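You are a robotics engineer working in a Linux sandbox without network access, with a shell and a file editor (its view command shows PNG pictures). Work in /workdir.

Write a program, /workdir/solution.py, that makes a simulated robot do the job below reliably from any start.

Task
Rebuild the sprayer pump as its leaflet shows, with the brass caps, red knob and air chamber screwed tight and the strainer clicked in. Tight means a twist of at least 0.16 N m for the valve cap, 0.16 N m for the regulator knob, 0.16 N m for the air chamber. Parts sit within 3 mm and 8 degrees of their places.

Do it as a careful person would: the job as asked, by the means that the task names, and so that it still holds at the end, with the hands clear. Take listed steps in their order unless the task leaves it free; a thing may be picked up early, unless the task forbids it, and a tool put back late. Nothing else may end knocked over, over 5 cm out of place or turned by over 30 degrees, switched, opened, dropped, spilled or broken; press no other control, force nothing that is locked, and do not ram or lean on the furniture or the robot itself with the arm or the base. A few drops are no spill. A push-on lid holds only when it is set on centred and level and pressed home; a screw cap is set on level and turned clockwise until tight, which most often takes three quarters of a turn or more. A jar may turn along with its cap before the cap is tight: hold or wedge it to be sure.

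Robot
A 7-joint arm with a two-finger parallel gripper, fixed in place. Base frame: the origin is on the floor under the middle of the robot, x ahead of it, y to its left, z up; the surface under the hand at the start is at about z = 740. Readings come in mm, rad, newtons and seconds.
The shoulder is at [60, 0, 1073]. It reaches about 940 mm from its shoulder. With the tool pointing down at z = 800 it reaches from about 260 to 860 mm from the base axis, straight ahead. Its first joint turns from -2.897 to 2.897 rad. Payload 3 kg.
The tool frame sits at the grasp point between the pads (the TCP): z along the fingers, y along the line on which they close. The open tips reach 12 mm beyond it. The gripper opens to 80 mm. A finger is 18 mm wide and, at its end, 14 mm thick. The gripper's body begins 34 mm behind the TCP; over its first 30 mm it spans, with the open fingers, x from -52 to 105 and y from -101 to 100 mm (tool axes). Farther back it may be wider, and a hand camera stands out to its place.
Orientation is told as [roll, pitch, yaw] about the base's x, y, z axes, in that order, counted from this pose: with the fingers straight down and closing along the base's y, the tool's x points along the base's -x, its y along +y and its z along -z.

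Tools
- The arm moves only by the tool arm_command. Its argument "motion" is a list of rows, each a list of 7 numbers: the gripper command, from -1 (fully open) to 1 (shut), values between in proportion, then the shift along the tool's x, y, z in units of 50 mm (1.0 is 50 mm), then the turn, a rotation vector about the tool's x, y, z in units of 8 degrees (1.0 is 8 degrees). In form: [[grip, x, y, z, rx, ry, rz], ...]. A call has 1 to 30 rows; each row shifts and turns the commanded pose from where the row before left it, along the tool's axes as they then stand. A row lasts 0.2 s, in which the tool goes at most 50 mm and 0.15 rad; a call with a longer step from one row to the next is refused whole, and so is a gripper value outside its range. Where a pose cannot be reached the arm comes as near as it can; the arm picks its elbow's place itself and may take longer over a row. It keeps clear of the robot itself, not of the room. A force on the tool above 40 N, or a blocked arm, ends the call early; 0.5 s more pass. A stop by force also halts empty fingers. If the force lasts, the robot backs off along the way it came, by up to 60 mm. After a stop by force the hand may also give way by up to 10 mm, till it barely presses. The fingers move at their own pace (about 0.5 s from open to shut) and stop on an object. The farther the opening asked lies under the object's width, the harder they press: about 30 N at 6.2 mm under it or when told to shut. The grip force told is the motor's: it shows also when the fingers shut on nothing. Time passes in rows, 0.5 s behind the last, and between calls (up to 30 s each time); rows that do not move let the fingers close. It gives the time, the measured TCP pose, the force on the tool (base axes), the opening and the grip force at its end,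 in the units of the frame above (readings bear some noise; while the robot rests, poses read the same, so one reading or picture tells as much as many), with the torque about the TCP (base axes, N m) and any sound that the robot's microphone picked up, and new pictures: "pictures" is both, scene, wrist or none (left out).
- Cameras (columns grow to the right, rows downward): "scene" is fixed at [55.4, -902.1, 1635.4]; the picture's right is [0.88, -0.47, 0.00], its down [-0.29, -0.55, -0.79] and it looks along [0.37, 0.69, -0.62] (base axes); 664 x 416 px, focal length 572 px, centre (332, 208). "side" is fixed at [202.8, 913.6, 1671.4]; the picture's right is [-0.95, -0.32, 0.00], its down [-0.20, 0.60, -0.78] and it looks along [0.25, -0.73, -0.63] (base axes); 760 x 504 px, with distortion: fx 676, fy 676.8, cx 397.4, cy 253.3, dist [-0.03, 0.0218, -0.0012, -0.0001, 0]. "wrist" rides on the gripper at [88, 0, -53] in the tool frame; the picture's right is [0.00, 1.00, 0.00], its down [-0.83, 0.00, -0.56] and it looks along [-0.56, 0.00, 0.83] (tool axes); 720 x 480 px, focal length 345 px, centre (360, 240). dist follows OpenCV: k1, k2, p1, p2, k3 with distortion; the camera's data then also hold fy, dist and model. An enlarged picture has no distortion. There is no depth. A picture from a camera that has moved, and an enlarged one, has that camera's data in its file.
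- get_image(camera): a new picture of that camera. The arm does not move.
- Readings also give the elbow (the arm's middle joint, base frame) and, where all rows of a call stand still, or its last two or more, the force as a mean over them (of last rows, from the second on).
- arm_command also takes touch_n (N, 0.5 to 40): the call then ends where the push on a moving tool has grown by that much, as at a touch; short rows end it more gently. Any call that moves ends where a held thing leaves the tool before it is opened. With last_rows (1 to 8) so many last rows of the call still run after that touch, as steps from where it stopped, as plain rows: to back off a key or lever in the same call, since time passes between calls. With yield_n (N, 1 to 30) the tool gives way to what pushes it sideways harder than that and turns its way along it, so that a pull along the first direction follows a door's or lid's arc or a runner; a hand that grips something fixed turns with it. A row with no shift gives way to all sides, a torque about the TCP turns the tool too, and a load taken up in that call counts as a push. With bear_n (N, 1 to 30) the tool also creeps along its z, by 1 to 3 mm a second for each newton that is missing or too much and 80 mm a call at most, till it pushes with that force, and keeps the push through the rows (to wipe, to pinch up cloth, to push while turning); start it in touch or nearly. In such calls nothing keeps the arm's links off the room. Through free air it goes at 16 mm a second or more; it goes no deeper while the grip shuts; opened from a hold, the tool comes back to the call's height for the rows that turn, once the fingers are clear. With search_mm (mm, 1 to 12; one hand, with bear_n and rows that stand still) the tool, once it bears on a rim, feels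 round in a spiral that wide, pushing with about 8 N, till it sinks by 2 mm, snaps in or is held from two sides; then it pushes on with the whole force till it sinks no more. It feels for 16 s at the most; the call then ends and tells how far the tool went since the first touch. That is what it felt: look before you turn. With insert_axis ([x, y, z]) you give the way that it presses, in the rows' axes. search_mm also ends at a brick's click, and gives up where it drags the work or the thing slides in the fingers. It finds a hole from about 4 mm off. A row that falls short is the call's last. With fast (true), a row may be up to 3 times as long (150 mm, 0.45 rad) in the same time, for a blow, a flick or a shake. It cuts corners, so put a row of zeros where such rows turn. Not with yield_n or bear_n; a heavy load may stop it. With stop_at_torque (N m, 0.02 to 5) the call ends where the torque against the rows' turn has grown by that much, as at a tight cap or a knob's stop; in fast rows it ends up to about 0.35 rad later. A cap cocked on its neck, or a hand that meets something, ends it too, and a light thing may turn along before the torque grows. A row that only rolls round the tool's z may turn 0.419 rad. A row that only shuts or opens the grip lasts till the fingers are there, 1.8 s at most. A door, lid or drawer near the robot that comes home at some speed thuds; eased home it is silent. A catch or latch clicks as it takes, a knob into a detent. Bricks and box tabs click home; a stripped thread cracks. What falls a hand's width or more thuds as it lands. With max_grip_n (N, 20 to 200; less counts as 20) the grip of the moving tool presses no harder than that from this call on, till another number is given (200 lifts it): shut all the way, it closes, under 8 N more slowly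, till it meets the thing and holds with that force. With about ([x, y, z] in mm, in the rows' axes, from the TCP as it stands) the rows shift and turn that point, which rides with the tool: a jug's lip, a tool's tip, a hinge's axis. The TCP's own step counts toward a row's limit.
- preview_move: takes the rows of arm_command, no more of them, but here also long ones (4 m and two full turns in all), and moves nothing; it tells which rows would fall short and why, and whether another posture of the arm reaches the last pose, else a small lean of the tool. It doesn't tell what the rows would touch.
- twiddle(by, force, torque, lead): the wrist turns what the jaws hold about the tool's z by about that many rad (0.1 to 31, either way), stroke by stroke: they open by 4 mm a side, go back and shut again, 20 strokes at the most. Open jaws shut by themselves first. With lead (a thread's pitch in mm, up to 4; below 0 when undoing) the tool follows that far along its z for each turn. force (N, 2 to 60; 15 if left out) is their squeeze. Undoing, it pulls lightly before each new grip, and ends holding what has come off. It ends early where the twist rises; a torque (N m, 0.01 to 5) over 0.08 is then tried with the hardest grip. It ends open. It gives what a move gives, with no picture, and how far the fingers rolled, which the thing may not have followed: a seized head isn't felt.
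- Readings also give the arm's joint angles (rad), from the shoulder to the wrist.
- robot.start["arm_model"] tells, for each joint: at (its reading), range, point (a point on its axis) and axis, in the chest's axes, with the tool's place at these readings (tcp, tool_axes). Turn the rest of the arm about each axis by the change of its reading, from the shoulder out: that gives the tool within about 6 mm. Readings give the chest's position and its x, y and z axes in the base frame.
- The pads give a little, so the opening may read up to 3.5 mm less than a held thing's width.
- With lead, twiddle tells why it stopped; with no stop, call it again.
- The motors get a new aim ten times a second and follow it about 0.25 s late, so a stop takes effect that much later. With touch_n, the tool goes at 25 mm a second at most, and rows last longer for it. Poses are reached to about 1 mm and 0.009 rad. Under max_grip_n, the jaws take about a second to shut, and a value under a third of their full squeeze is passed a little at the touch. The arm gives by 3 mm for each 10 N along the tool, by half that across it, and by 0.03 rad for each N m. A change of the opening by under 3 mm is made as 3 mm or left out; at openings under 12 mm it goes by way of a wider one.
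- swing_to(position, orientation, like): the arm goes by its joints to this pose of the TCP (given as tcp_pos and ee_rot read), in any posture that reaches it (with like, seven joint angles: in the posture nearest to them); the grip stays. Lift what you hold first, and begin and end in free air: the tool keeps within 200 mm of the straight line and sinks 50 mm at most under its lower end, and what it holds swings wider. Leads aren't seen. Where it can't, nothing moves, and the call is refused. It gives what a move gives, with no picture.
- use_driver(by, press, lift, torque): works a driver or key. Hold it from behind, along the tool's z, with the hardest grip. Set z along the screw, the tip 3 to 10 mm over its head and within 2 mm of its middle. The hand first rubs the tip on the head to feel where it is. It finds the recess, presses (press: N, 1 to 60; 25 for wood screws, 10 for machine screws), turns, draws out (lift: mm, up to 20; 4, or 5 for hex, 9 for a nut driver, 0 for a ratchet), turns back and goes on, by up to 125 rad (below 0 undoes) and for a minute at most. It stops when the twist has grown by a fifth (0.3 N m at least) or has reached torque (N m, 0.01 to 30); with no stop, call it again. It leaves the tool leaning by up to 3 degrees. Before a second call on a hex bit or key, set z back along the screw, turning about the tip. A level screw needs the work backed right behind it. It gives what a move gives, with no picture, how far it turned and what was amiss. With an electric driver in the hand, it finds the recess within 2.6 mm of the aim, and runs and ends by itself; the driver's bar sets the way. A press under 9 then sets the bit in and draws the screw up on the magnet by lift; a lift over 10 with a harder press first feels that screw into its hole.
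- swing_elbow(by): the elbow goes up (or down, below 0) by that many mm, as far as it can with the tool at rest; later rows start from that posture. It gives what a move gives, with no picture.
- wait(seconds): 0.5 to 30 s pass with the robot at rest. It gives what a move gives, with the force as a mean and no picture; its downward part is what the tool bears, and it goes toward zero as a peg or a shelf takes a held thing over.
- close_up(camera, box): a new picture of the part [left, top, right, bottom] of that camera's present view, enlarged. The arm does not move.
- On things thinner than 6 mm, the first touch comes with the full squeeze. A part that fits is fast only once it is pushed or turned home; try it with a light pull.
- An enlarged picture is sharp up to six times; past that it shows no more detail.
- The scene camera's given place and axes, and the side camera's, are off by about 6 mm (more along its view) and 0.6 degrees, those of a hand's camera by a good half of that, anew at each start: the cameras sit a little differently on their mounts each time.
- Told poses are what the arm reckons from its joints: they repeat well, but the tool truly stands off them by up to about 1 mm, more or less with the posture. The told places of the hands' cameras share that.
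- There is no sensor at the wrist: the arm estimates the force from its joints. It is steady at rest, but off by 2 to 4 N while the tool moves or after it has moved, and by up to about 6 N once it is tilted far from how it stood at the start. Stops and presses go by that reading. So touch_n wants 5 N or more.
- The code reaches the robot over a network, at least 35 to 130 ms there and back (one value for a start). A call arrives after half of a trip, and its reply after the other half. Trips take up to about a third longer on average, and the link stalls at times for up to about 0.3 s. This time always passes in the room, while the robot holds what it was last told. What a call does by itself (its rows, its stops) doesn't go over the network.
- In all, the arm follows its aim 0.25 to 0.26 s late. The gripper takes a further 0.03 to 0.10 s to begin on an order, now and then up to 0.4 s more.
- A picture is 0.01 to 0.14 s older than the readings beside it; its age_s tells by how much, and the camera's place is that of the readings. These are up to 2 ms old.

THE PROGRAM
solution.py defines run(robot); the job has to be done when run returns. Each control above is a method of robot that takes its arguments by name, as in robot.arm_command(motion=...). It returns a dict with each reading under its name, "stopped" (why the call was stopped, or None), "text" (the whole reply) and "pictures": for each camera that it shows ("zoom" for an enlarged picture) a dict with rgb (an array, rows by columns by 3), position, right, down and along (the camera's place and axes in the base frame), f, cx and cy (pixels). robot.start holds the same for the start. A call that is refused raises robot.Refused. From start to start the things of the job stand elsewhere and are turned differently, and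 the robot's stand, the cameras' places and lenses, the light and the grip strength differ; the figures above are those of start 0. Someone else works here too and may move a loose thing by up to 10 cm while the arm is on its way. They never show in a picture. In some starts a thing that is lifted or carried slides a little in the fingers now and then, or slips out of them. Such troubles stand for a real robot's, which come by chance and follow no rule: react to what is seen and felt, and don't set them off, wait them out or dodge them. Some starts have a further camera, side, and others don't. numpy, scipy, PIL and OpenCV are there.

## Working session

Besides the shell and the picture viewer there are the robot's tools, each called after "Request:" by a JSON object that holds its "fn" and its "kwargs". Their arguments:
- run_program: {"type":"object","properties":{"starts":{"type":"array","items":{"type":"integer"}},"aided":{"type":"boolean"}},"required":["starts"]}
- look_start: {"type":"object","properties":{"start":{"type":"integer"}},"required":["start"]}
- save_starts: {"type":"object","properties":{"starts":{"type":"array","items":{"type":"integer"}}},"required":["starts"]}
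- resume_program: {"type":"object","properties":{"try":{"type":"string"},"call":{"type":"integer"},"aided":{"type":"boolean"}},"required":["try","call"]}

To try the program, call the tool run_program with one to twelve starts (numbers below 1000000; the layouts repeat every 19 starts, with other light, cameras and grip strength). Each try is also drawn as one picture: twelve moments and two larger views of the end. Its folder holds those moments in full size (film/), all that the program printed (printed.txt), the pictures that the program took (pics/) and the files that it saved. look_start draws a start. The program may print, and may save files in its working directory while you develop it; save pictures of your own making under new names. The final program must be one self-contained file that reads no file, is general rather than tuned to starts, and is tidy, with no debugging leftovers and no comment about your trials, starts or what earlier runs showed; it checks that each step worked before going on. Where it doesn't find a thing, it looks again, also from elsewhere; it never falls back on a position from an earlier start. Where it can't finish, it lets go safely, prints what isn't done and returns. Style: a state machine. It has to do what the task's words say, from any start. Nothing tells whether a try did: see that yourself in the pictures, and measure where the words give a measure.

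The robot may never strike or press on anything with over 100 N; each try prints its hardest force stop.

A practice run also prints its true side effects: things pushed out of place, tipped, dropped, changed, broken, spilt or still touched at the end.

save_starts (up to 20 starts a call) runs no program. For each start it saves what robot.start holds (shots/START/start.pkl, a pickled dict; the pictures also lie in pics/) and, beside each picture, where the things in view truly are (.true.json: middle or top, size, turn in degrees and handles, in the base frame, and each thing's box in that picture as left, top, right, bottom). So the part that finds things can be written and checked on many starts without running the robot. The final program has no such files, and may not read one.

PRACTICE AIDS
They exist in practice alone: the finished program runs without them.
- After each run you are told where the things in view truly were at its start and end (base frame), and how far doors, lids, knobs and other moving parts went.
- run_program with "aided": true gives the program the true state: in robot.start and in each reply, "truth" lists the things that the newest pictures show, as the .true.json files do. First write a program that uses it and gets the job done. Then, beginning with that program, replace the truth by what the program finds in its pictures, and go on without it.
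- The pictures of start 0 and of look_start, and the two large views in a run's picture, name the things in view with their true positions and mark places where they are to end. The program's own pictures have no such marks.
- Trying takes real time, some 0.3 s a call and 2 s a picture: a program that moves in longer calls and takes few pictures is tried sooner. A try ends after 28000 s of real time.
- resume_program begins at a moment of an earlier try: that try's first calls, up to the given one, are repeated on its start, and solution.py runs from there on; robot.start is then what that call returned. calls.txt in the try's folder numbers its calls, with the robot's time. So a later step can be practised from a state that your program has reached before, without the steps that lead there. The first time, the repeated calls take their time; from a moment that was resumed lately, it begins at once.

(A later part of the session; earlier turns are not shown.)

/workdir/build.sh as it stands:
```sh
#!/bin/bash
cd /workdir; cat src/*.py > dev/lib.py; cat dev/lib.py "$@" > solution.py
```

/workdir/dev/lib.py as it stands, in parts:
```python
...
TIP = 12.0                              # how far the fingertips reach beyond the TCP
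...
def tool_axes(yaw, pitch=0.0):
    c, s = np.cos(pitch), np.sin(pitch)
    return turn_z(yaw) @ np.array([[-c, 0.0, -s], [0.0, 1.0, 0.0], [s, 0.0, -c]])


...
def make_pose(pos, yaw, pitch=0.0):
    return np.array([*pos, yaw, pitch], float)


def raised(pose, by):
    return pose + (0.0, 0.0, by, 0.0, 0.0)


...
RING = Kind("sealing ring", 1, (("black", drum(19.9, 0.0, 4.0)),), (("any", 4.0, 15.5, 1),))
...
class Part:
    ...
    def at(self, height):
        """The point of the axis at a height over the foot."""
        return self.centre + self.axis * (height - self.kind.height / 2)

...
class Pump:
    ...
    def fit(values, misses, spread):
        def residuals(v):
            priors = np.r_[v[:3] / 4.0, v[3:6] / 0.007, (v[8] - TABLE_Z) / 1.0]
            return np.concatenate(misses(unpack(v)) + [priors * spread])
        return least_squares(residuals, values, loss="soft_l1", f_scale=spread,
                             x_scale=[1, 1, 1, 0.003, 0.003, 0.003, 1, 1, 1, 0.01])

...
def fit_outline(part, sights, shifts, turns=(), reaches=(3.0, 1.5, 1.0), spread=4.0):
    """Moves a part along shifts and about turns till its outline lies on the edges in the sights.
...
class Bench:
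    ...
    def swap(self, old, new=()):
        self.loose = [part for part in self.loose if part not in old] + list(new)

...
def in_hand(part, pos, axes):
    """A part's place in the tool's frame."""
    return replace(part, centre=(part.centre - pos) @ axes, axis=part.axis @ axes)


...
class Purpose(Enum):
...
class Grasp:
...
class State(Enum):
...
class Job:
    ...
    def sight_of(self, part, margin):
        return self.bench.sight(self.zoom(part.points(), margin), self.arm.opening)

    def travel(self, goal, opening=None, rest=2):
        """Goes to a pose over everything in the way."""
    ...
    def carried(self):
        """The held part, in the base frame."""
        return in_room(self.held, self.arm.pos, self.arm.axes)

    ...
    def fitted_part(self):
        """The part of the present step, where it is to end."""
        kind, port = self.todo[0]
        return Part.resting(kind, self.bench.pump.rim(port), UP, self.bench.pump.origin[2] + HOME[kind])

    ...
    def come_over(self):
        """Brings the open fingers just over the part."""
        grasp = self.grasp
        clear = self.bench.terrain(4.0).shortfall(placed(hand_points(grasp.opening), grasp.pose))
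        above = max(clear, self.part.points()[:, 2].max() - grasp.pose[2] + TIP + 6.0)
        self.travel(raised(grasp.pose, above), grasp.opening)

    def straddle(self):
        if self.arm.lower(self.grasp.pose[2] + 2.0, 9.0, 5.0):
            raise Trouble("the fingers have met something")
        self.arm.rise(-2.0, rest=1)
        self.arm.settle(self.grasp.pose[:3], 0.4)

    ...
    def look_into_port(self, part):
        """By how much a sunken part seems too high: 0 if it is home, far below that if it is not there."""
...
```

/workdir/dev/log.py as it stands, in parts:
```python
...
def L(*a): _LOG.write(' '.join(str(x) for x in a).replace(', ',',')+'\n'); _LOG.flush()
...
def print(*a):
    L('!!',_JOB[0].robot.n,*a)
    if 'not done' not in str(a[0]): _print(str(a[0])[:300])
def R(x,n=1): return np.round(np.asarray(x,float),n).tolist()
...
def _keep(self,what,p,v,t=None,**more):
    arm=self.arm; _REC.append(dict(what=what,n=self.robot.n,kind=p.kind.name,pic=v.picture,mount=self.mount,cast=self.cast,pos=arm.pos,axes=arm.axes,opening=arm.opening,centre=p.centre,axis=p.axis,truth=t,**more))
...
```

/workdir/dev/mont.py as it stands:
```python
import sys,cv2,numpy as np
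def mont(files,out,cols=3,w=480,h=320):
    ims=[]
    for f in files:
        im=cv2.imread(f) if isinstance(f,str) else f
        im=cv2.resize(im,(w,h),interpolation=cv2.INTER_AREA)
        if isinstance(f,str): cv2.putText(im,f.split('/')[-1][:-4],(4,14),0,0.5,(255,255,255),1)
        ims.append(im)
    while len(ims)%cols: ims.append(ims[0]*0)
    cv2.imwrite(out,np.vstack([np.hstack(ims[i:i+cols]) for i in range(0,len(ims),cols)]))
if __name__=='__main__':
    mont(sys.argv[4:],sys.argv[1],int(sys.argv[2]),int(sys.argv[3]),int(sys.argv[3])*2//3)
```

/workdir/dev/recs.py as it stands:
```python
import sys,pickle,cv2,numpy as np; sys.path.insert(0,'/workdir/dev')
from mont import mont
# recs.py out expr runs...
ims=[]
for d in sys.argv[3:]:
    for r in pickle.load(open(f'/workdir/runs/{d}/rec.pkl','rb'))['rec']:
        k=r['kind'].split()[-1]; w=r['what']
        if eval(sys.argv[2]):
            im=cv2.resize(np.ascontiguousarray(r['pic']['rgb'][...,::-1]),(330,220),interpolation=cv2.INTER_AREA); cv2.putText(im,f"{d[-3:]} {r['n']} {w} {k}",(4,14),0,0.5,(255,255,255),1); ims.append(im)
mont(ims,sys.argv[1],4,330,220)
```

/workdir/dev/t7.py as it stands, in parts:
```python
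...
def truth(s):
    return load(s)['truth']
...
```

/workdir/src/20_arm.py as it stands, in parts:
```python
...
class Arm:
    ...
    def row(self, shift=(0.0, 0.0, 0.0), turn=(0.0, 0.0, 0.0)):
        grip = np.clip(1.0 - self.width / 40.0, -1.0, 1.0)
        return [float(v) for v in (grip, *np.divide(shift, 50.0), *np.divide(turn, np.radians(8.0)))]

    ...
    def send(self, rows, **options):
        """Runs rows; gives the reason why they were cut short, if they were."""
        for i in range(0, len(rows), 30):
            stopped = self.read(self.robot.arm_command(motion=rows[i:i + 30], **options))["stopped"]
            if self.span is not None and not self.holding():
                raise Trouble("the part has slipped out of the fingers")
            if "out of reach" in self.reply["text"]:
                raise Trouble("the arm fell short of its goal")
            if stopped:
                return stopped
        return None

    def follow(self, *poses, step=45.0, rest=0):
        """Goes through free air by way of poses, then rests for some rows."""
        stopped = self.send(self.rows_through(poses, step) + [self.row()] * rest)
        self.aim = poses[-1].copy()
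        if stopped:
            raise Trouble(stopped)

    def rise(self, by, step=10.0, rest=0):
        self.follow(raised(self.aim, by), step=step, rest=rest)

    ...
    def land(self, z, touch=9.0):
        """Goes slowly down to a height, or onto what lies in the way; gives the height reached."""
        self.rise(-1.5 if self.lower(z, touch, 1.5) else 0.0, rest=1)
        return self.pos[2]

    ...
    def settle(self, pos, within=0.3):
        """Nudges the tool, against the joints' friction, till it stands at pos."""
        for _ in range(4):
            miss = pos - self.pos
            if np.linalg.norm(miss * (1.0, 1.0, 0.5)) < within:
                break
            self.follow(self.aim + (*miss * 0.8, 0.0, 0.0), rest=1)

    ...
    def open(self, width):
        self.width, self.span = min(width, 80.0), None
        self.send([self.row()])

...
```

```bash
cd /workdir; tr() { awk -v a=$2 -v b=$3 '$1>=a && $1<=b' runs/$1/trace.txt | sed 's/arm_command//; s/ T\[.*//' | cut -c1-125; echo; }; tr 017_start4 47 59; tr 017_start7 108 117; tr 017_start11 81 89; python3 dev/recs.py /tmp/a.png "w=='check' and k=='seat'" 017_start4 017_start11 017_start13
```

```text
47 82.1  ['touch_n'] [680.1,-96.5,805.0] [0.007,0.002,0.105] o20.5 g34.8 F[-1.3,0.4,1.2]
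48 83.1  [] [680.2,-96.5,805.4] [0.007,0.002,0.105] o20.5 g34.6 F[-1.3,0.5,1.3]
49 84.0  [] [680.2,-96.5,805.3] [0.007,0.002,0.105] o20.5 g34.5 F[-1.3,0.6,1.2]
50 85.1  [] [680.2,-96.5,805.3] [0.007,0.002,0.105] o20.5 g34.5 F[-1.2,0.5,1.2]
51 86.0  [] [680.5,-96.1,805.0] [0.007,0.002,0.105] o20.5 g34.8 F[-1.7,0.2,0.7]
52 87.8  ['touch_n'] [680.9,-96.2,799.6] [0.004,-0.002,0.103] o20.5 g35.0 F[-4.8,0.7,7.3]
53 88.8  [] [680.9,-96.2,799.6] [0.004,0.0,0.103] o20.5 g34.7 F[-4.7,0.7,7.0]
54 89.6  [] [680.9,-96.2,799.6] [0.004,0.0,0.103] o20.5 g34.2 F[-3.4,0.4,3.8]
55 90.5  [] [680.7,-96.1,798.5] [0.004,0.0,0.103] o28.5 g17.5 F[-1.9,0.3,0.5]
56 91.5  [] [680.7,-96.1,798.6] [0.005,0.003,0.105] o28.5 g17.3 F[11.2,-1.9,-28.6]
57 92.3  [] [679.7,-96.3,821.3] [0.003,-0.004,0.105] o27.8 g0.1 F[-2.3,0.2,-0.7]
58 93.0  [] [679.5,-96.5,821.5] [0.003,-0.004,0.105] o33.9 g0.0 F[-2.1,-0.6,0.1]
59 94.4  [] [679.5,-96.3,870.4] [0.003,-0.004,0.105] o33.9 g0.1 F[-1.1,0.1,-0.5]

108 144.9  [] [603.4,358.4,805.6] [-0.003,-0.002,1.19] o20.8 g38.6 F[0.3,-1.3,-1.1]
109 145.9  [] [603.4,358.3,805.5] [-0.003,-0.002,1.19] o20.8 g37.9 F[0.3,-1.3,-1.0]
110 147.7  ['touch_n'] [603.5,358.1,799.3] [-0.003,-0.002,1.19] o20.8 g38.2 F[-1.6,-1.4,5.0]
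111 148.7  [] [603.5,358.1,799.3] [-0.003,-0.002,1.19] o20.8 g38.3 F[-1.7,-1.4,5.2]
112 149.4  [] [603.6,358.2,799.3] [-0.003,-0.002,1.19] o20.8 g38.2 F[-1.3,-0.9,3.6]
113 150.4  [] [603.4,358.0,798.6] [-0.002,0.0,1.19] o28.4 g2.7 F[0.4,-0.9,1.4]
114 151.3  [] [603.2,357.8,811.2] [-0.003,-0.002,1.19] o27.6 g0.0 F[0.0,-0.5,-1.6]
115 152.4  [] [603.2,357.8,811.2] [-0.003,-0.002,1.19] o33.6 g0.0 F[0.2,-0.5,-1.2]
116 153.8  [] [602.7,357.9,870.8] [-0.002,-0.002,1.19] o33.6 g0.0 F[0.0,-1.0,-0.5]
117 154.9 swing_to ['position','like','orientation'] [603.0,357.7,870.5] [-0.002,-0.002,1.19] o33.6 g0.2 F[-1.3,-0.5,-0.5]

81 138.2  [] [629.3,-208.9,805.5] [0.0,0.005,-0.267] o20.7 g26.3 F[0.5,0.2,0.4]
82 139.4  [] [629.9,-209.4,804.6] [0.0,0.005,-0.267] o20.7 g26.1 F[0.8,-0.1,1.1]
83 141.2  ['touch_n'] [629.0,-210.2,798.7] [0.0,0.003,-0.269] o20.7 g26.1 F[-5.3,-0.3,7.3]
84 142.3  [] [629.0,-210.2,798.7] [0.0,0.003,-0.269] o20.7 g26.8 F[-5.3,-0.5,6.9]
85 143.1  [] [629.1,-210.1,798.8] [-0.002,0.005,-0.267] o20.7 g26.6 F[-2.3,-1.5,1.9]
86 144.1  [] [629.6,-209.3,798.7] [-0.005,-0.002,-0.267] o27.7 g0.1 F[0.0,-0.5,1.2]
87 145.1  [] [629.7,-208.9,810.9] [-0.005,-0.002,-0.267] o27.7 g0.0 F[-1.1,0.3,-1.0]
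88 146.0  [] [629.9,-209.1,819.8] [-0.005,-0.003,-0.267] o27.7 g0.0 F[0.0,-1.2,-0.6]
89 148.2  [] [695.4,-227.5,833.6] [-0.002,0.299,-0.269] o59.7 g0.1 F[-0.5,-0.6,0.9]
```

View /tmp/a.png

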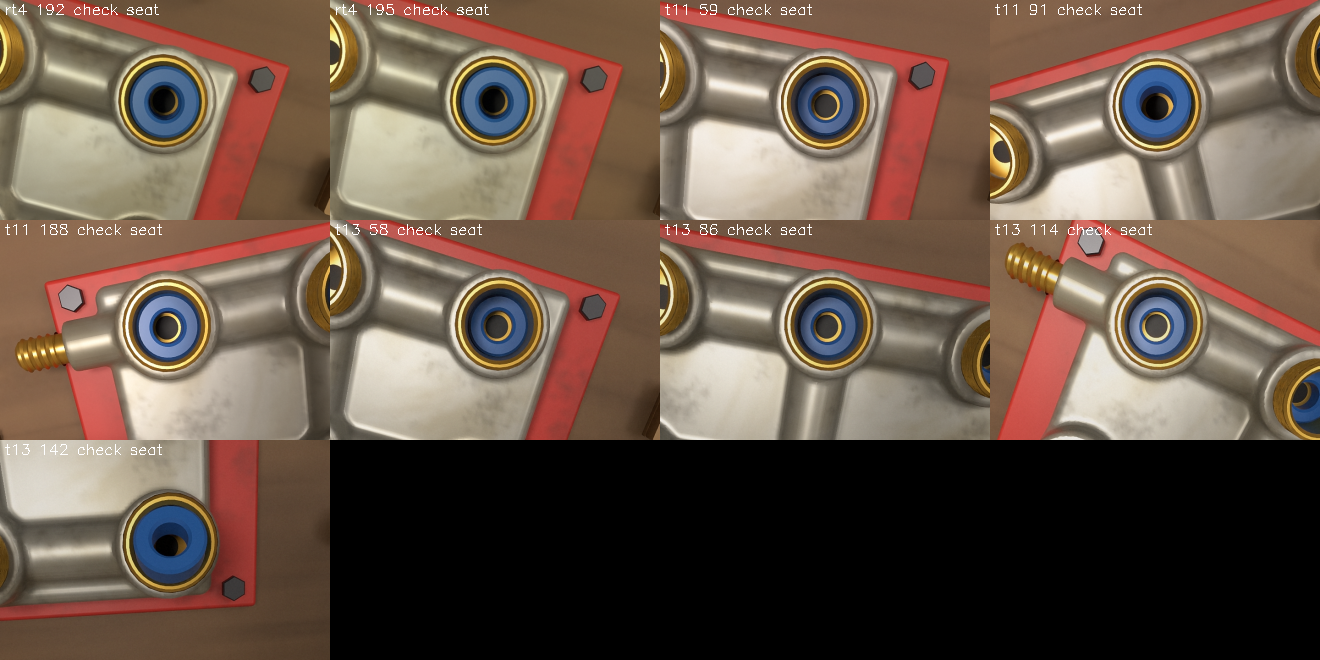

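```bash
cd /workdir
for s in 10 13 6; do echo "--- $s"; grep -v "not done" runs/017_start$s/log.txt | cut -c1-150 | tail -n +$([ $s = 10 ] && echo 9 || ([ $s = 13 ] && echo 21 || echo 26)) | head -8; done; echo "--- 8"; grep -v "not done" runs/017_start8/log.txt | cut -c1-150 | grep -A40 "cap pre" | head -44
```

```text
--- 10
142s #100 seat pre FIT at[747.0,29.0,745.0] m0.96 y-0.1 p0.0 fit[-0.1,0.1] 0.04 sh1.00 co0.00 truth[-0.6,0.2,-0.6]
!! 100 the valve seat has been moved
164s #109 seat pre FIT at[747.0,29.0,745.0] m0.94 y-0.1 p0.0 fit[-0.0,-0.0] 0.03 sh1.00 co0.00 truth[-0.6,-0.1,-0.6]
!! 109 the valve seat has been moved
187s #119 seat pre FIT at[746.0,29.0,745.0] m0.96 y-0.1 p0.0 fit[-0.1,0.0] 0.04 sh1.00 co0.00 truth[-0.4,-0.1,-0.6]
!! 119 the valve seat has been moved
209s #128 seat pre FIT at[746.0,29.0,745.0] m0.96 y-0.1 p0.0 fit[0.0,0.0] 0.00 sh1.00 co0.00 truth[-0.5,-0.1,-0.6]
!! 128 the valve seat has been moved
--- 13
247s #181 ball pre FIT at[617.0,-491.0,748.0] m0.84 y-0.3 p0.0 fit[1.6,-0.9] 0.60 sh1.00 co0.58 truth[1.6,0.8,-0.3]
!! 181 the valve ball has been moved
270s #190 ball pre FIT at[618.0,-491.0,748.0] m0.84 y-0.3 p0.0 fit[1.6,-1.0] 0.62 sh1.00 co0.57 truth[1.3,0.9,-0.3]
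!! 190 the valve ball has been moved
292s #199 ball pre FIT at[618.0,-491.0,748.0] m0.85 y-0.3 p0.0 fit[1.3,-0.9] 0.60 sh1.00 co0.60 truth[1.3,0.8,-0.3]
!! 199 the valve ball has been moved
315s #208 ball pre FIT at[618.0,-491.0,748.0] m0.85 y-0.3 p0.0 fit[1.6,-0.9] 0.60 sh1.00 co0.58 truth[1.4,1.0,-0.3]
!! 208 the valve ball has been moved
--- 6
339s #244 ball pre SHIFT at[800.0,-13.0,748.0] m0.83 y3.2 p0.6 fit[-0.7,-0.2] 0.66 sh1.00 co1.00 truth[-0.1,1.2,0.0]
355s #256 ball down o14.6 fit[-0.3,-0.5] 0.62 sh0.98 co0.95 truth([-1.1,-0.5,-0.7],1)
374s #268 ball pre FIT at[554.0,34.0,748.0] m0.69 y0.1 p0.0 fit[0.7,0.6] 0.66 sh1.00 co0.91 truth[-0.5,0.8,0.0]
382s #275 ball over o14.6 fit[0.0,0.0] 0.00 sh0.00 co0.71 truth([-0.5,2.0,-0.1],3)
391s #283 ball in high 0.4 z799.4 o14.6 F[-1.0,0.0,5.0]
398s #289 ball check [1. 1.] truth([-0.0,0.9,-0.3],9)
!! 289 choose: no valve ball is in sight
!! 330 choose: no valve ball is in sight
--- 8
516s #394 cap pre FIT at[777.0,80.0,752.0] m0.94 y0.1 p0.0 fit[-0.1,-0.3] 0.94 sh0.98 co1.00 truth[-0.8,0.6,-1.0]
525s #402 cap over o36.4 fit[-0.2,0.2] 0.85 sh0.19 co1.00 truth([0.3,1.0,0.5],0)
535s #410 cap in high -0.4 z798.6 o36.4 F[1.0,1.0,4.0]
  #412 twiddle None {'fingers rolled': 18.151}
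598s #412 cap twiddle z793.6 o55.4 F[1.0,-1.0,1.0]
  #413 twiddle the twist at the wrist rose to the torque asked for {'fingers rolled': 3.578}
635s #413 cap twiddle z793.9 o56.2 F[1.0,0.0,-0.0]
638s #415 cap tight True z793.9 o36.0 F[1.0,-0.0,-0.0] twist 0.20
647s #422 cap touch 0.5 z810.5 o0.0 F[-0.0,-1.0,6.0]
667s #432 cap pre FIT at[610.0,-371.0,752.0] m0.92 y0.1 p0.0 fit[-0.7,0.3] 0.97 sh1.00 co1.00 truthNone
  #442 arm_command stopped in row 6: the held thing left the tool; the commanded pose is now the measured one {}
!! 442 insert: the part has slipped out of the fingers
708s #457 cap pre FIT at[670.0,-322.0,752.0] m0.94 y0.3 p0.0 fit[0.1,-0.6] 0.99 sh1.00 co0.92 truthNone
718s #465 cap over o36.4 fit[0.0,0.0] 1.00 sh0.12 co0.94 truthNone
727s #473 cap in high 12.5 z811.7 o36.4 F[2.0,-2.0,2.0]
  #474 arm_command None {'the tool went since the first touch': [-4.9,2.9,-0.2]}
746s #476 cap felt high 11.9 off [-4.8  3.5] z811.1 o36.4 F[-0.0,-3.0,2.0]
!! 476 insert: the valve cap does not go in
752s #481 cap down o36.4 fit[0.1,-0.5] 0.99 sh0.94 co0.96 truthNone
764s #491 cap pre FIT at[605.0,-289.0,752.0] m0.94 y-0.3 p0.0 fit[0.2,0.1] 0.98 sh1.00 co1.00 truth[-0.2,0.3,-1.0]
777s #502 cap over o36.4 fit[0.0,0.1] 0.95 sh0.10 co1.00 truth([1.0,0.4,0.5],0)
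787s #510 cap in high -0.2 z798.4 o36.4 F[0.0,1.0,5.0]
  #512 twiddle None {'fingers rolled': 17.453}
850s #512 cap twiddle z794.2 o55.4 F[2.0,-0.0,2.0]
  #513 twiddle the twist at the wrist rose to the torque asked for {'fingers rolled': 3.037}
879s #513 cap twiddle z794.3 o56.2 F[-1.0,0.0,1.0]
881s #515 cap tight True z794.3 o36.0 F[-1.0,-0.0,1.0] twist 0.27
890s #522 cap touch 0.3 z810.3 o0.0 F[0.0,-2.0,6.0]
902s #531 cap pre FIT at[529.0,-65.0,752.0] m0.96 y0.1 p0.0 fit[-0.1,-0.3] 0.98 sh1.00 co0.96 truthNone
910s #538 cap over o36.7 fit[-0.1,0.2] 0.97 sh0.54 co0.96 truthNone
918s #546 cap in high 13.1 z811.7 o36.7 F[-1.0,-0.0,4.0]
  #547 arm_command None {'the tool went since the first touch': [2.9,4.7,0.0]}
938s #549 cap felt high 12.5 off [3.2 5.2] z811.1 o36.7 F[-0.0,-1.0,3.0]
!! 549 insert: the valve cap does not go in
943s #554 cap down o36.7 fit[-0.4,-0.3] 0.99 sh0.96 co0.96 truthNone
955s #564 cap pre FIT at[529.0,-91.0,752.0] m0.95 y0.1 p0.0 fit[0.2,-0.2] 1.00 sh1.00 co0.96 truthNone
963s #571 cap over o35.6 fit[-0.1,0.1] 1.00 sh0.54 co0.96 truthNone
971s #579 cap in high 13.0 z811.7 o35.6 F[-1.0,-1.0,2.0]
  #580 arm_command None {'the tool went since the first touch': [2.2,5.6,-0.2]}
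991s #582 cap felt high 12.5 off [2.5 5. ] z811.2 o35.6 F[-1.0,-0.0,4.0]
!! 582 insert: the valve cap does not go in
996s #587 cap down o35.6 fit[-0.0,0.0] 0.99 sh0.92 co0.94 truthNone
1007s #597 cap pre FIT at[529.0,-90.0,752.0] m0.95 y0.1 p0.0 fit[0.3,-0.0] 1.00 sh1.00 co0.98 truthNone
1018s #607 cap over o36.4 fit[-0.4,-0.2] 0.93 sh0.54 co0.94 truthNone
```

```bash
cd /workdir; python3 dev/recs.py /tmp/a.png "(d=='017_start8' and k=='cap' and 425<r['n']<500) or (d=='017_start10' and r['n'] in (100,)) or (d=='017_start13' and r['n']==181) or (d=='017_start5' and k in('strainer','chamber') and w in('pre','over'))" 017_start8 017_start10 017_start13 017_start5; echo "--- 5"; grep -v "not done" runs/017_start5/log.txt | cut -c1-150 | grep -A60 "strainer pre" | head -50
```

```text
--- 5
1306s #631 strainer pre STAND at[621.0,-448.0,755.0] m0.83 y0.2 p-0.4 fit[-0.1,0.2] 0.96 sh1.00 co1.00 truthNone
1323s #642 strainer down o28.9 fit[-0.4,-0.1] 1.00 sh0.97 co1.00 truthNone
1339s #653 strainer pre FIT at[579.0,-366.0,765.0] m0.93 y0.1 p0.0 fit[1.4,-1.0] 0.87 sh1.00 co0.99 truthNone
1348s #661 strainer over o12.2 fit[-0.7,-0.3] 0.76 sh0.60 co0.90 truthNone
1360s #669 strainer in high -0.2 z810.8 o12.0 F[-2.0,-0.0,4.0]
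  #676 arm_command None {'heard': 'snap'}
1368s #676 strainer pressed snap z810.0 o12.0 F[-11.0,3.0,22.0]
1376s #682 strainer touch 2.4 z830.7 o0.0 F[0.0,0.0,5.0]
!! 684 the strainer is not home
  #694 arm_command None {'heard': 'pop'}
1396s #699 strainer down o12.6 fit[0.8,0.7] 0.73 sh0.77 co0.81 truthNone
1408s #709 strainer pre FIT at[554.0,-240.0,765.0] m0.94 y0.1 p0.0 fit[1.3,-0.5] 0.93 sh1.00 co0.97 truthNone
1421s #720 strainer over o12.5 fit[-0.1,-0.2] 0.21 sh0.60 co0.87 truthNone
1432s #728 strainer in high 0.0 z811.2 o12.5 F[-1.0,-1.0,3.0]
  #736 arm_command None {'heard': 'snap'}
1442s #736 strainer pressed snap z809.8 o12.5 F[-10.0,3.0,23.0]
1451s #742 strainer touch 2.7 z831.0 o0.0 F[-1.0,0.0,5.0]
!! 744 the strainer is not home
  #750 arm_command None {'heard': 'pop'}
1466s #755 strainer down o11.8 fit[1.0,0.8] 0.67 sh0.74 co0.81 truthNone
1478s #765 strainer pre FIT at[554.0,-240.0,765.0] m0.94 y0.1 p0.0 fit[1.5,-0.5] 0.94 sh1.00 co0.99 truthNone
1492s #776 strainer over o12.1 fit[-0.6,-0.4] 0.74 sh0.59 co0.87 truthNone
1503s #784 strainer in high -0.0 z811.1 o12.0 F[0.0,1.0,2.0]
  #792 arm_command None {'heard': 'snap'}
1513s #792 strainer pressed snap z809.8 o12.0 F[-10.0,4.0,22.0]
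1521s #798 strainer touch 2.3 z830.6 o0.0 F[-2.0,-1.0,4.0]
1544s #809 ring pre FIT at[680.0,-385.0,757.0] m0.85 y1.0 p0.0 fit[0.3,0.7] 1.00 sh1.00 co0.83 truth[-0.1,0.5,0.3]
1558s #822 ring over o39.1 fit[-0.3,-0.3] 1.00 sh0.44 co0.88 truth([-0.3,-0.3,-0.5],0)
1567s #831 ring in high 0.1 z787.7 o39.4 F[-0.0,0.0,1.0]
1572s #836 ring check [1. 1.] truth([-0.2,0.9,-0.7],0)
1582s #843 chamber pre SHIFT at[752.0,-563.0,762.0] m0.83 y3.2 p0.8 fit[0.0,-0.0] 0.85 sh1.00 co0.87 truthNone
!! 847 pick: the fingers hold no air chamber
1600s #857 chamber pre SHIFT at[763.0,-533.0,762.0] m0.84 y3.2 p0.7 fit[0.0,-0.4] 0.86 sh1.00 co0.85 truthNone
!! 860 pick: the fingers hold no air chamber
1617s #870 chamber pre SHIFT at[774.0,-524.0,762.0] m0.85 y3.2 p0.7 fit[0.1,-0.4] 0.85 sh1.00 co0.84 truthNone
!! 873 pick: the fingers hold no air chamber
1633s #883 chamber pre SHIFT at[787.0,-496.0,762.0] m0.86 y3.2 p0.6 fit[0.2,-0.2] 0.84 sh1.00 co0.85 truthNone
!! 889 pick: the fingers hold no air chamber
1654s #899 chamber pre SHIFT at[800.0,-475.0,762.0] m0.85 y3.1 p0.7 fit[0.1,-0.2] 0.83 sh1.00 co0.84 truthNone
  #901 arm_command None {'the forearm leant on something,up to 14 N': ''}
  #902 arm_command None {'the forearm leant on something,up to 23 N': ''}
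  #903 arm_command None {'the forearm leant on something,up to 23 N': ''}
  #904 arm_command None {'the forearm leant on something,up to 33 N': '','hardest press of base,trunk or arm so far': '33 N'}
  #905 arm_command stopped in row 2: the arm was blocked (forearm on something outside); the commanded pose is now the measured o {'the forearm leant 
!! 905 pick: stopped in row 2: the arm was blocked (forearm on something outside); the commanded pose is now the measured one
  #906 arm_command None {'the forearm leant on something,up to 5 N': '','hardest press of base,trunk or arm so far': '43 N'}
  #907 arm_command None {'the forearm leant on something,up to 6 N': '','hardest press of base,trunk or arm so far': '43 N'}
  #908 swing_to None {'hardest press of base,trunk or arm so far': '43 N'}
  #909 arm_command None {'hardest press of base,trunk or arm so far': '43 N'}
  #910 arm_command None {'hardest press of base,trunk or arm so far': '43 N'}
```

View /tmp/a.png

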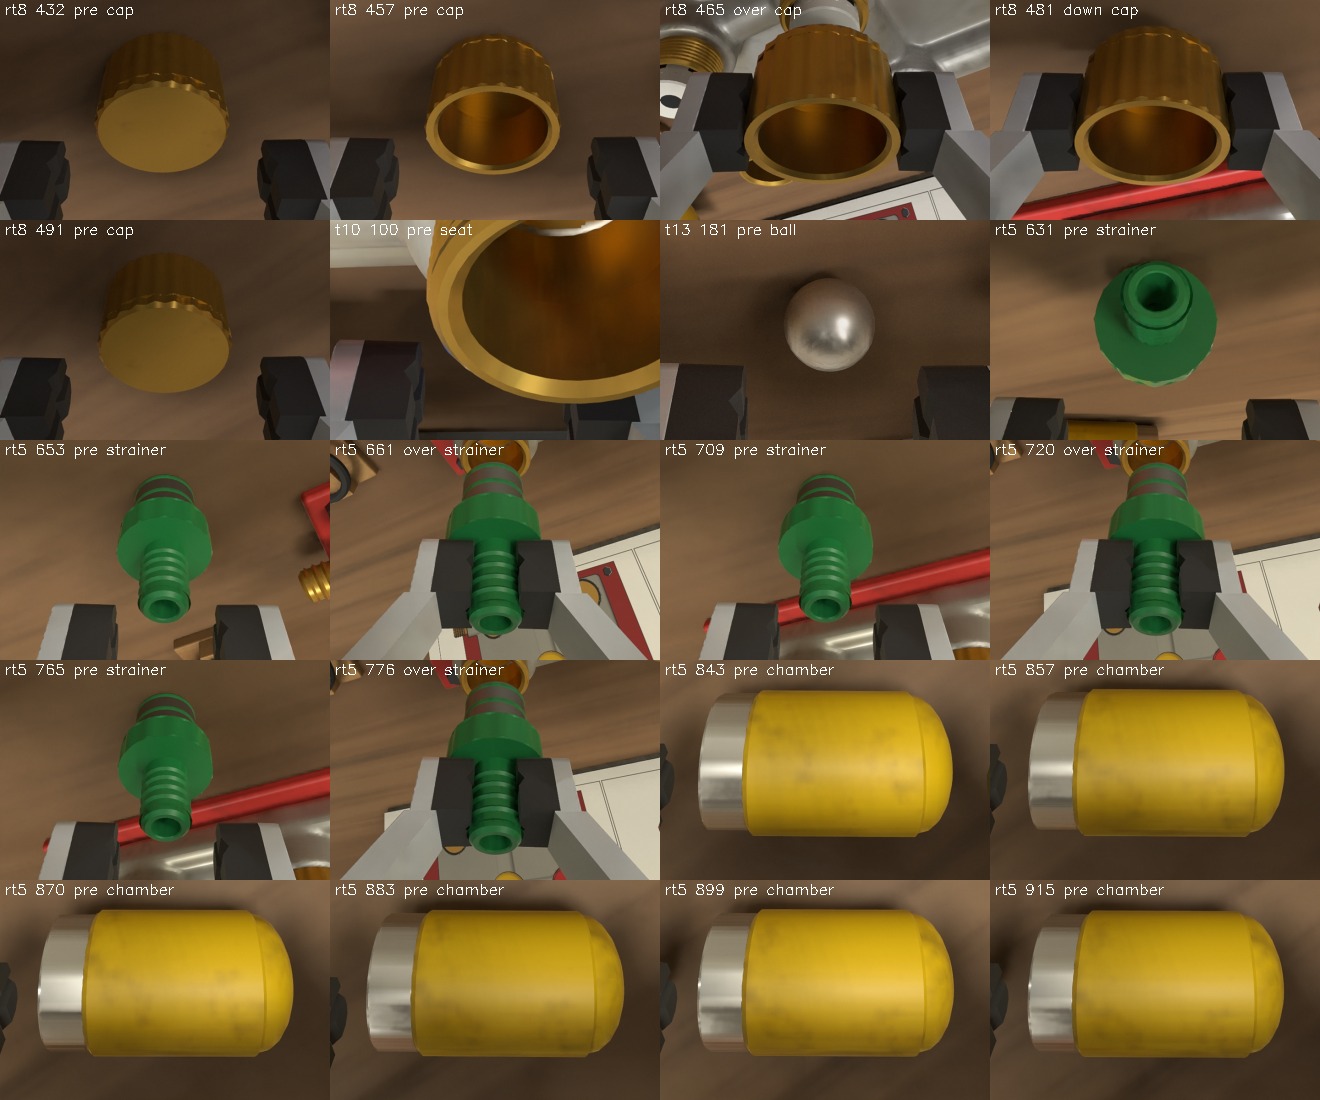

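```bash
cd /workdir
for s in 2 12; do echo "--- $s"; grep -v "not done" runs/017_start$s/log.txt | cut -c1-150 | grep -A14 " ring pre" | grep -v "chamber\|twiddle" | head -16; done; echo "--- 9"; grep -B4 -A3 "50 N" runs/017_start9/log.txt | cut -c1-190 | head -9; echo; grep -h "touch\|tight" runs/017_start*/log.txt | grep -v "#.* arm_c" | awk '{k=$3" "$4; v=($4=="touch")?$5:$5"/"$NF; a[k]=a[k]" "v} END{for(k in a) print k,a[k]}' | sort;  grep -h " in high" runs/017_start*/log.txt | awk '{a[$3]=a[$3]" "$6} END{for(k in a) print k,a[k]}'
```

```text
--- 2
1315s #668 ring pre FIT at[680.0,-235.0,758.0] m0.88 y0.8 p0.0 fit[0.4,0.3] 1.00 sh1.00 co0.79 truth[0.4,0.1,-0.7]
1326s #678 ring over o38.4 fit[-0.1,-0.1] 0.00 sh0.44 co0.12 truthNone
!! 679 insert: the sealing ring is no longer in the fingers
1335s #686 ring check [0.03 1.  ] truthNone
1338s #689 ring check [0.03 1.  ] truthNone
!! 689 the sealing ring is not at its port
!! 730 choose: no sealing ring is in sight
!! 771 choose: no sealing ring is in sight
!! 812 choose: no sealing ring is in sight
END 2
--- 12
1290s #705 ring pre FIT at[680.0,-84.0,757.0] m0.87 y-0.6 p0.0 fit[0.4,-0.2] 1.00 sh1.00 co0.75 truth[-0.2,-0.7,0.5]
!! 710 pick: the sealing ring has stayed behind
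1310s #724 ring pre FIT at[680.0,-84.0,757.0] m0.83 y0.6 p0.0 fit[0.5,0.3] 0.96 sh1.00 co0.79 truth[0.7,0.3,0.5]
1324s #737 ring over o38.9 fit[-0.0,-0.0] 0.00 sh0.35 co0.27 truth([0.0,0.1,8.4],1)
!! 738 insert: the sealing ring is no longer in the fingers
1332s #745 ring check [0.81 1.  ] truth([-0.1,-0.1,-0.5],0)
--- 9
1252s #626 strainer down o28.9 fit[0.0,-0.9] 0.66 sh0.99 co0.98 truthNone
1265s #636 strainer pre STAND at[530.0,-191.0,755.0] m0.84 y-1.7 p-0.2 fit[-0.2,-0.5] 0.98 sh1.00 co0.99 truthNone
1277s #645 strainer down o28.9 fit[-0.4,-0.1] 0.92 sh0.97 co1.00 truthNone
1292s #655 strainer pre FIT at[528.0,-192.0,765.0] m0.90 y0.1 p0.0 fit[1.6,-0.7] 0.86 sh1.00 co0.98 truthNone
  #662 arm_command stopped in row 1: the force on the tool passed its limit at 50 N (the readings are from after the stop); the c {}
1304s #666 strainer over o12.5 fit[-0.9,-0.4] 0.16 sh0.49 co0.79 truthNone
1314s #674 strainer in high 19.8 z833.0 o12.5 F[-4.0,-1.0,5.0]
  #675 arm_command stopped in row 3: it sank and bears again,or is held from two sides; the commanded pose is now the measured o {'the tool went since the first touch': [-2.8,2.3,-19.4]}

cage touch  0.1 0.3 -0.0 -1.3 -1.0 -1.0 -0.3 -0.0 -0.1 0.5 0.4 0.5 -0.4 -0.4 -0.3 -0.0 0.1 -0.0
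cap tight  True/0.25 True/0.25 True/0.22 True/0.24 True/0.23 True/0.25 True/0.27 True/0.27 True/0.22 True/0.25 True/0.23 True/0.20 True/0.27 True/0.26 True/0.25 True/0.21
cap touch  0.9 1.2 1.1 -0.2 -0.1 -0.2 0.7 0.7 1.4 1.4 1.3 0.5 0.3 0.9 0.9 0.8
chamber tight  True/0.25 True/0.23
chamber touch  1.3 1.3
knob tight  True/0.23 True/0.21 True/0.25 True/0.24
knob touch  0.8 -0.5 1.0 0.6
plunger touch  0.8 -0.6 1.3 0.5
spring touch  -0.1 -1.4 0.2 -0.0
strainer touch  2.2 0.9 2.4 2.7 2.3 2.2
cap  -0.0 0.1 -0.1 -0.2 -0.0 -0.0 0.1 -0.1 -0.2 0.0 0.0 -0.4 12.5 -0.2 13.1 13.0 12.8 12.9 12.9 13.1 -0.0 0.2 0.0
strainer  17.2 -0.3 -0.2 0.0 -0.0 19.8
ball  0.7 0.7 0.6 0.7 0.4 9.3 -0.4 -0.6 -0.5 0.4 0.5 0.8 0.3 1.0 1.0 1.0 0.8 0.5 0.3 0.4 0.2 0.1 0.2 0.2 0.6 0.8 0.8 0.7
seat  0.6 0.4 0.4 0.4 0.2 0.2 0.7 0.8 0.8 0.8 0.4 0.3 0.3 0.5 0.2 -0.5 -0.6 -0.5 0.8 0.7 0.4 0.4 0.3 0.3 0.3 1.2 0.9 2.3 1.0 0.7 0.7 0.7 0.9 0.0 0.0 0.0 -0.2 0.4 -0.0 0.2 0.5 0.6 0.8 1.7 0.7
ring  0.1 0.1
plunger  -0.2 -0.3 -0.3 -0.3
chamber  0.5 0.0
knob  -0.0 -0.1 1.6 -0.3
spring  -1.0 -0.7 -0.8 -1.0
cage  14.2 0.7 0.7 -0.6 -0.5 -0.3 0.3 -0.2 0.4 1.1 0.9 0.9 0.6 0.3 11.7 0.6 0.5 0.6
```

```bash
cd /workdir; cat > /tmp/s1.py <<'E'
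import re,glob,sys,ast
for f in sorted(glob.glob('/workdir/runs/017_*/log.txt')):
    n=0; out=[]
    for l in open(f):
        m=re.search(r'#(\d+) (\w+) (over|down) o\S+ fit(\S+) (\S+) .*truth(.*)',l)
        if 'slipped' in l or 'no longer' in l or 'stayed' in l: out.append(l.strip()[:50])
        if m:
            n+=1; fit=ast.literal_eval(m[4]); t=ast.literal_eval(m[6])
            if max(map(abs,fit))>1.0 or (t and (max(map(abs,t[0]))>1.6 or (t[1]>2 and m[2]!='ball'))): out.append(f'{m[1]} {m[2]} {m[3]} {fit} {m[5]} {t}')
    print(f.split('/')[-2],n,out)
E
python3 /tmp/s1.py | cut -c1-600
```

```text
017_start10 2 []
017_start11 5 []
017_start12 24 ['!! 710 pick: the sealing ring has stayed behind', '737 ring over [-0.0, -0.0] 0.00 ([0.0, 0.1, 8.4], 1)', '!! 738 insert: the sealing ring is no longer in th']
017_start13 5 []
017_start2 21 ['170 ball over [0.0, 0.0] 0.00 ([-0.9, 0.0, 2.3], 1)', '!! 679 insert: the sealing ring is no longer in th']
017_start3 16 []
017_start4 3 []
017_start5 26 ['547 spring down [0.5, 1.1] 0.41 ([0.0, 0.3, -0.6], 0)']
017_start6 8 ['129 seat over [-0.3, -0.3] 0.95 ([-0.1, 1.7, -0.7], 0)', '275 ball over [0.0, 0.0] 0.00 ([-0.5, 2.0, -0.1], 3)']
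017_start7 5 []
017_start8 26 ['!! 44 insert: the part has slipped out of the fing', '!! 442 insert: the part has slipped out of the fin', '623 cap down [-0.4, -1.5] 0.98 None', '655 cap down [-0.4, -1.5] 0.98 None']
017_start9 24 []
```

```bash
cd /workdir; tr() { awk -v a=$2 -v b=$3 '$1>=a && $1<=b' runs/$1/trace.txt | sed 's/arm_command//; s/ F\[.*//' | cut -c1-125; echo; }; tr 017_start2 669 679; tr 017_start12 706 710; tr 017_start12 725 738; tr 017_start5 810 822; tr 017_start9 656 664
```

```text
669 1316.7  ['touch_n'] [679.8,-234.7,762.6] [-0.004,0.002,0.417] o44.5 g0.0
670 1317.8  [] [679.6,-234.7,760.7] [-0.002,0.003,0.417] o44.5 g0.1
671 1318.8  [] [679.6,-235.4,760.8] [-0.002,0.003,0.417] o44.5 g0.0
672 1319.8  [] [679.6,-235.2,760.9] [-0.002,0.003,0.417] o38.7 g0.8
673 1320.8  [] [679.7,-235.2,773.2] [-0.002,0.003,0.417] o39.0 g0.9
675 1322.1  [] [679.1,-235.8,806.2] [-0.004,0.002,0.417] o39.0 g1.8
676 1324.9  [] [698.0,-60.0,832.4] [-0.003,0.0,1.032] o38.4 g0.2
677 1326.1  [] [698.1,-60.3,805.5] [-0.003,0.0,1.029] o38.4 g0.1

706 1291.3  ['touch_n'] [680.7,-84.0,762.8] [-0.002,0.0,-0.755] o44.5 g0.1
707 1292.2  [] [680.3,-84.1,759.7] [-0.002,-0.002,-0.754] o44.5 g0.1
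708 1293.2  [] [680.2,-84.8,760.2] [-0.002,-0.002,-0.754] o38.9 g1.1
709 1294.2  [] [680.6,-84.3,772.5] [-0.002,-0.002,-0.754] o38.6 g0.8

725 1311.8  ['touch_n'] [679.9,-84.1,762.5] [-0.002,0.0,0.471] o44.7 g0.1
726 1312.8  [] [679.9,-83.8,760.0] [-0.002,0.0,0.471] o44.7 g0.0
727 1313.8  [] [680.3,-85.1,760.2] [-0.002,0.0,0.471] o44.7 g0.0
728 1314.8  [] [680.7,-83.6,760.1] [-0.002,0.0,0.471] o44.7 g0.1
729 1315.7  [] [680.6,-84.7,759.9] [-0.002,0.0,0.471] o44.7 g0.2
730 1316.7  [] [680.6,-84.6,760.0] [-0.002,0.0,0.471] o44.7 g0.1
731 1317.7  [] [680.3,-84.3,759.8] [-0.002,0.0,0.471] o39.1 g1.2
732 1318.6  [] [680.1,-84.4,772.2] [-0.003,0.0,0.471] o39.3 g1.6
734 1319.8  [] [679.5,-83.9,806.4] [-0.002,0.0,0.471] o39.1 g0.5
735 1322.6  [] [697.8,90.3,831.5] [-0.002,0.004,1.092] o38.9 g0.4
736 1323.7  [] [698.1,90.0,804.7] [-0.002,0.004,1.092] o38.9 g0.9

810 1545.0  ['touch_n'] [680.7,-385.3,762.6] [-0.002,0.002,0.401] o44.6 g0.0
811 1546.0  [] [680.7,-385.2,760.7] [-0.002,0.002,0.401] o44.6 g0.0
812 1547.1  [] [679.7,-385.7,759.7] [-0.002,0.002,0.401] o44.6 g0.0
813 1548.1  [] [680.8,-385.1,760.5] [-0.002,0.002,0.401] o44.6 g0.0
814 1549.1  [] [679.8,-385.6,760.8] [-0.002,0.002,0.401] o44.6 g0.1
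815 1550.1  [] [679.8,-385.6,759.5] [-0.002,0.002,0.401] o44.6 g0.0
816 1551.1  [] [679.9,-385.6,759.6] [-0.002,0.002,0.401] o39.1 g0.8
817 1552.2  [] [679.8,-385.4,772.1] [-0.002,0.002,0.401] o39.1 g0.8
819 1553.5  [] [680.1,-384.8,805.9] [-0.002,0.0,0.401] o39.1 g1.3
820 1556.3  [] [698.2,-209.4,830.9] [0.001,0.002,0.986] o39.1 g0.9
821 1557.5  [] [698.5,-209.3,804.4] [0.003,0.002,0.985] o39.1 g0.8

656 1293.8  ['touch_n'] [528.0,-191.7,784.1] [-0.002,0.0,-0.31] o24.6 g0.1
657 1294.8  [] [528.0,-191.7,783.3] [-0.002,0.0,-0.31] o25.0 g0.5
658 1295.8  [] [528.0,-191.7,783.3] [-0.002,0.0,-0.31] o25.0 g0.6
659 1296.8  [] [528.8,-192.3,783.4] [0.0,-0.002,-0.31] o25.0 g0.1
660 1297.8  [] [528.8,-192.3,783.4] [0.0,-0.002,-0.31] o25.0 g0.1
661 1298.8  [] [528.7,-192.3,783.4] [-0.002,-0.004,-0.31] o25.0 g0.2
662 1299.7  [] [530.6,-193.3,785.9] [-0.002,-0.011,-0.311] o12.5 g29.1
663 1300.6  [] [530.9,-193.0,797.2] [-0.002,-0.011,-0.311] o12.5 g29.4
664 1301.9  [] [529.5,-192.6,839.6] [-0.002,-0.009,-0.311] o12.5 g29.5
```

```bash
cd /workdir; tr() { awk -v a=$2 -v b=$3 '$1>=a && $1<=b' runs/$1/trace.txt | sed 's/arm_command//; s/ F\[.*j\[/ j[/' | cut -c1-140; echo; }; tr 017_start8 39 44; tr 017_start8 437 442;  tr 017_start5 845 848; tr 017_start5 859 861;  tr 017_start5 900 905; grep -A3 "^!! 44 " runs/017_start8/log.txt | cut -c1-140; sed -n '44p;442p' runs/017_start8/calls.txt | cut -c1-300
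```

```text
39 61.3  [] [575.4,302.0,757.5] [0.0,-0.004,0.613] o33.8 g0.1 j[0.3,0.69,0.22,1.99,-0.3,0.49,0.12]
40 62.3  [] [575.4,301.9,757.7] [0.0,-0.004,0.613] o33.8 g0.1 j[0.3,0.69,0.22,1.99,-0.3,0.49,0.12]
41 63.4  [] [575.4,301.9,757.7] [0.0,-0.004,0.613] o20.5 g21.1 j[0.3,0.69,0.22,1.99,-0.3,0.49,0.12]
42 64.4  [] [575.3,301.6,769.0] [0.0,-0.004,0.613] o20.5 g21.5 j[0.29,0.66,0.22,2.0,-0.29,0.5,0.11]
43 65.4  [] [575.0,300.5,807.9] [0.0,-0.004,0.613] o20.5 g21.4 j[0.27,0.57,0.26,2.03,-0.26,0.56,0.09]
44 67.7  [] [619.2,68.4,814.7] [0.004,-0.007,0.616] o14.8 g0.1 j[-0.12,0.48,0.22,2.16,-0.2,0.51,-0.36]

437 672.8  [] [610.5,-370.9,758.7] [-0.001,-0.002,-0.513] o49.7 g0.0 j[-0.32,0.84,-0.3,1.7,0.36,0.65,-0.3]
438 673.7  [] [609.3,-370.9,758.9] [-0.001,-0.002,-0.513] o49.7 g0.1 j[-0.32,0.84,-0.3,1.71,0.36,0.65,-0.3]
439 675.4  [] [609.4,-370.9,758.9] [-0.003,-0.002,-0.513] o36.4 g26.8 j[-0.32,0.84,-0.3,1.71,0.36,0.65,-0.3]
440 676.4  [] [608.8,-370.8,771.3] [-0.003,-0.002,-0.513] o36.4 g26.7 j[-0.31,0.81,-0.3,1.72,0.36,0.66,-0.3]
441 677.4  [] [609.0,-371.0,808.4] [-0.001,-0.002,-0.513] o36.4 g26.4 j[-0.3,0.74,-0.33,1.74,0.33,0.71,-0.28]
442 679.2  [] [618.6,-240.4,808.7] [0.0,-0.002,-0.456] o29.5 g0.0 j[-0.09,0.61,-0.32,1.98,0.32,0.6,-0.16]

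845 1585.8  [] [748.8,-559.6,767.4] [0.0,0.801,2.525] o80.0 g0.1 j[-0.76,1.51,0.17,0.71,-0.15,0.14,-3.2]
846 1586.8  [] [747.8,-560.2,766.1] [0.0,0.801,2.525] o80.0 g0.0 j[-0.76,1.51,0.17,0.71,-0.15,0.13,-3.2]
847 1587.8  [] [747.8,-560.2,766.1] [0.0,0.801,2.525] o67.0 g0.0 j[-0.76,1.51,0.17,0.71,-0.15,0.13,-3.2]
848 1588.8  [] [747.8,-560.5,766.3] [0.0,0.801,2.525] o73.0 g0.0 j[-0.76,1.51,0.17,0.71,-0.15,0.13,-3.2]

859 1603.4  [] [762.8,-532.7,762.1] [0.005,0.698,2.534] o80.0 g0.0 j[-0.67,1.46,0.04,0.74,0.0,0.24,-3.21]
860 1604.6  [] [762.8,-532.8,762.6] [0.003,0.698,2.534] o67.0 g0.1 j[-0.67,1.46,0.04,0.74,0.0,0.24,-3.21]
861 1605.6  [] [762.8,-533.0,762.4] [0.0,0.698,2.531] o72.8 g0.1 j[-0.67,1.46,0.04,0.74,0.0,0.24,-3.21]

900 1655.9  ['touch_n'] [799.6,-475.1,767.5] [-0.004,0.696,2.52] o80.0 g0.0 j[-0.55,1.42,-0.05,0.82,-0.01,0.22,-3.05]
901 1656.9  [] [799.8,-475.3,767.9] [-0.004,0.7,2.52] o80.0 g0.0 j[-0.55,1.42,-0.05,0.81,-0.01,0.22,-3.05]
902 1657.9  [] [800.1,-475.9,768.5] [-0.003,0.703,2.521] o80.0 g0.1 j[-0.55,1.43,-0.05,0.8,-0.01,0.22,-3.05]
903 1658.9  [] [800.5,-476.3,769.3] [-0.007,0.707,2.515] o80.0 g0.0 j[-0.55,1.42,-0.05,0.8,-0.01,0.21,-3.04]
904 1660.0  [] [800.5,-476.3,770.1] [-0.007,0.712,2.513] o80.0 g0.1 j[-0.55,1.43,-0.05,0.8,-0.01,0.21,-3.04]
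905 1661.2  [] [802.0,-477.8,771.7] [-0.01,0.721,2.51] o80.0 g0.1 j[-0.55,1.43,-0.05,0.8,-0.02,0.2,-3.04]

!! 44 insert: the part has slipped out of the fingers
83s #57 seat pre FIT at[543.0,84.0,746.0] m0.95 y0.1 p0.0 fit[-0.1,-0.2] 1.00 sh1.00 co1.00 truth[-0.5,0.5,-1.5]
90s #64 seat over o20.5 fit[-0.1,0.2] 1.00 sh0.92 co1.00 truth([-0.1,0.5,1.2],0)
97s #70 seat in high 0.4 z800.4 o20.5 F[-0.0,0.0,4.0]
44 67.7 s arm_command
442 679.2 s arm_command
```

```bash
cd /workdir
cat > /tmp/x2.py <<'E'

def setup(job):
    job.todo=[(RING,'chamber')]
    def pick():
        arm=job.arm; part=job.part; rng=np.random.default_rng(job.seed); pump=job.bench.pump
        t=float(rng.choice([0.6,1.2,1.8])); yaw=pump.heading+float(rng.choice([0.,0.7])); y=tool_axes(yaw)[:,1]
        job.grasp=Grasp(Purpose.FIT,make_pose(part.at(t+TIP)+y*16.5,yaw),6.,0.,20.)
        job.come_over(); S=job.sight_of(part,12.); _keep(job,'pre',part,S.view); job.straddle()
        arm.width=0.; arm.send([arm.row()]*3); L('t',t,'z',arm.pos[2],'o',arm.opening,arm.reply['gripper_force'],R(arm.force))
        job.held=in_hand(part,arm.pos,arm.axes); job.bench.swap([part])
        def look(w):
            p=job.carried(); S=job.sight_of(p,8.); tt=[q for q in job.robot.truth if q['name']==RING.name]; q,ag=fit_outline(p,[S],arm.axes.T,spread=2.0)
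            L(w,'o',arm.opening,arm.reply['gripper_force'],'held',R(job.held.centre),'fit',R((q.centre-p.centre)@arm.axes),f'{ag:.2f}',tt and (R((np.array(tt[0]['centre'])-p.centre)@arm.axes),tt[0]['size'],tt[0]['tilt'])); _keep(job,w,p,S.view); return q,ag
        arm.rise(20.,step=6.,rest=1); look('up')
        rim=pump.rim('chamber'); yaw=pump.heading; goal=make_pose(rim-tool_axes(yaw)@job.held.at(0.),yaw); goal[2]=rim[2]+TIP
        job.travel(raised(goal,15.),rest=2); q,ag=look('over')
        if ag>0.4: goal[:2]-=(q.centre-job.carried().centre)[:2]
        arm.follow(raised(goal,3.),step=4.,rest=1); arm.settle(raised(goal,2.5)[:3],0.25); h=arm.land(goal[2]+0.3); L('land',h-goal[2],R(arm.force)); look('on')
        arm.open(16.); job.held=None; arm.rise(20.,rest=1)
        job.look_into_port(job.fitted_part()); job.todo=[]; return State.LEAVE
    job.pick=pick
E
./build.sh dev/log.py /tmp/x2.py
```

```text
(no output)
```

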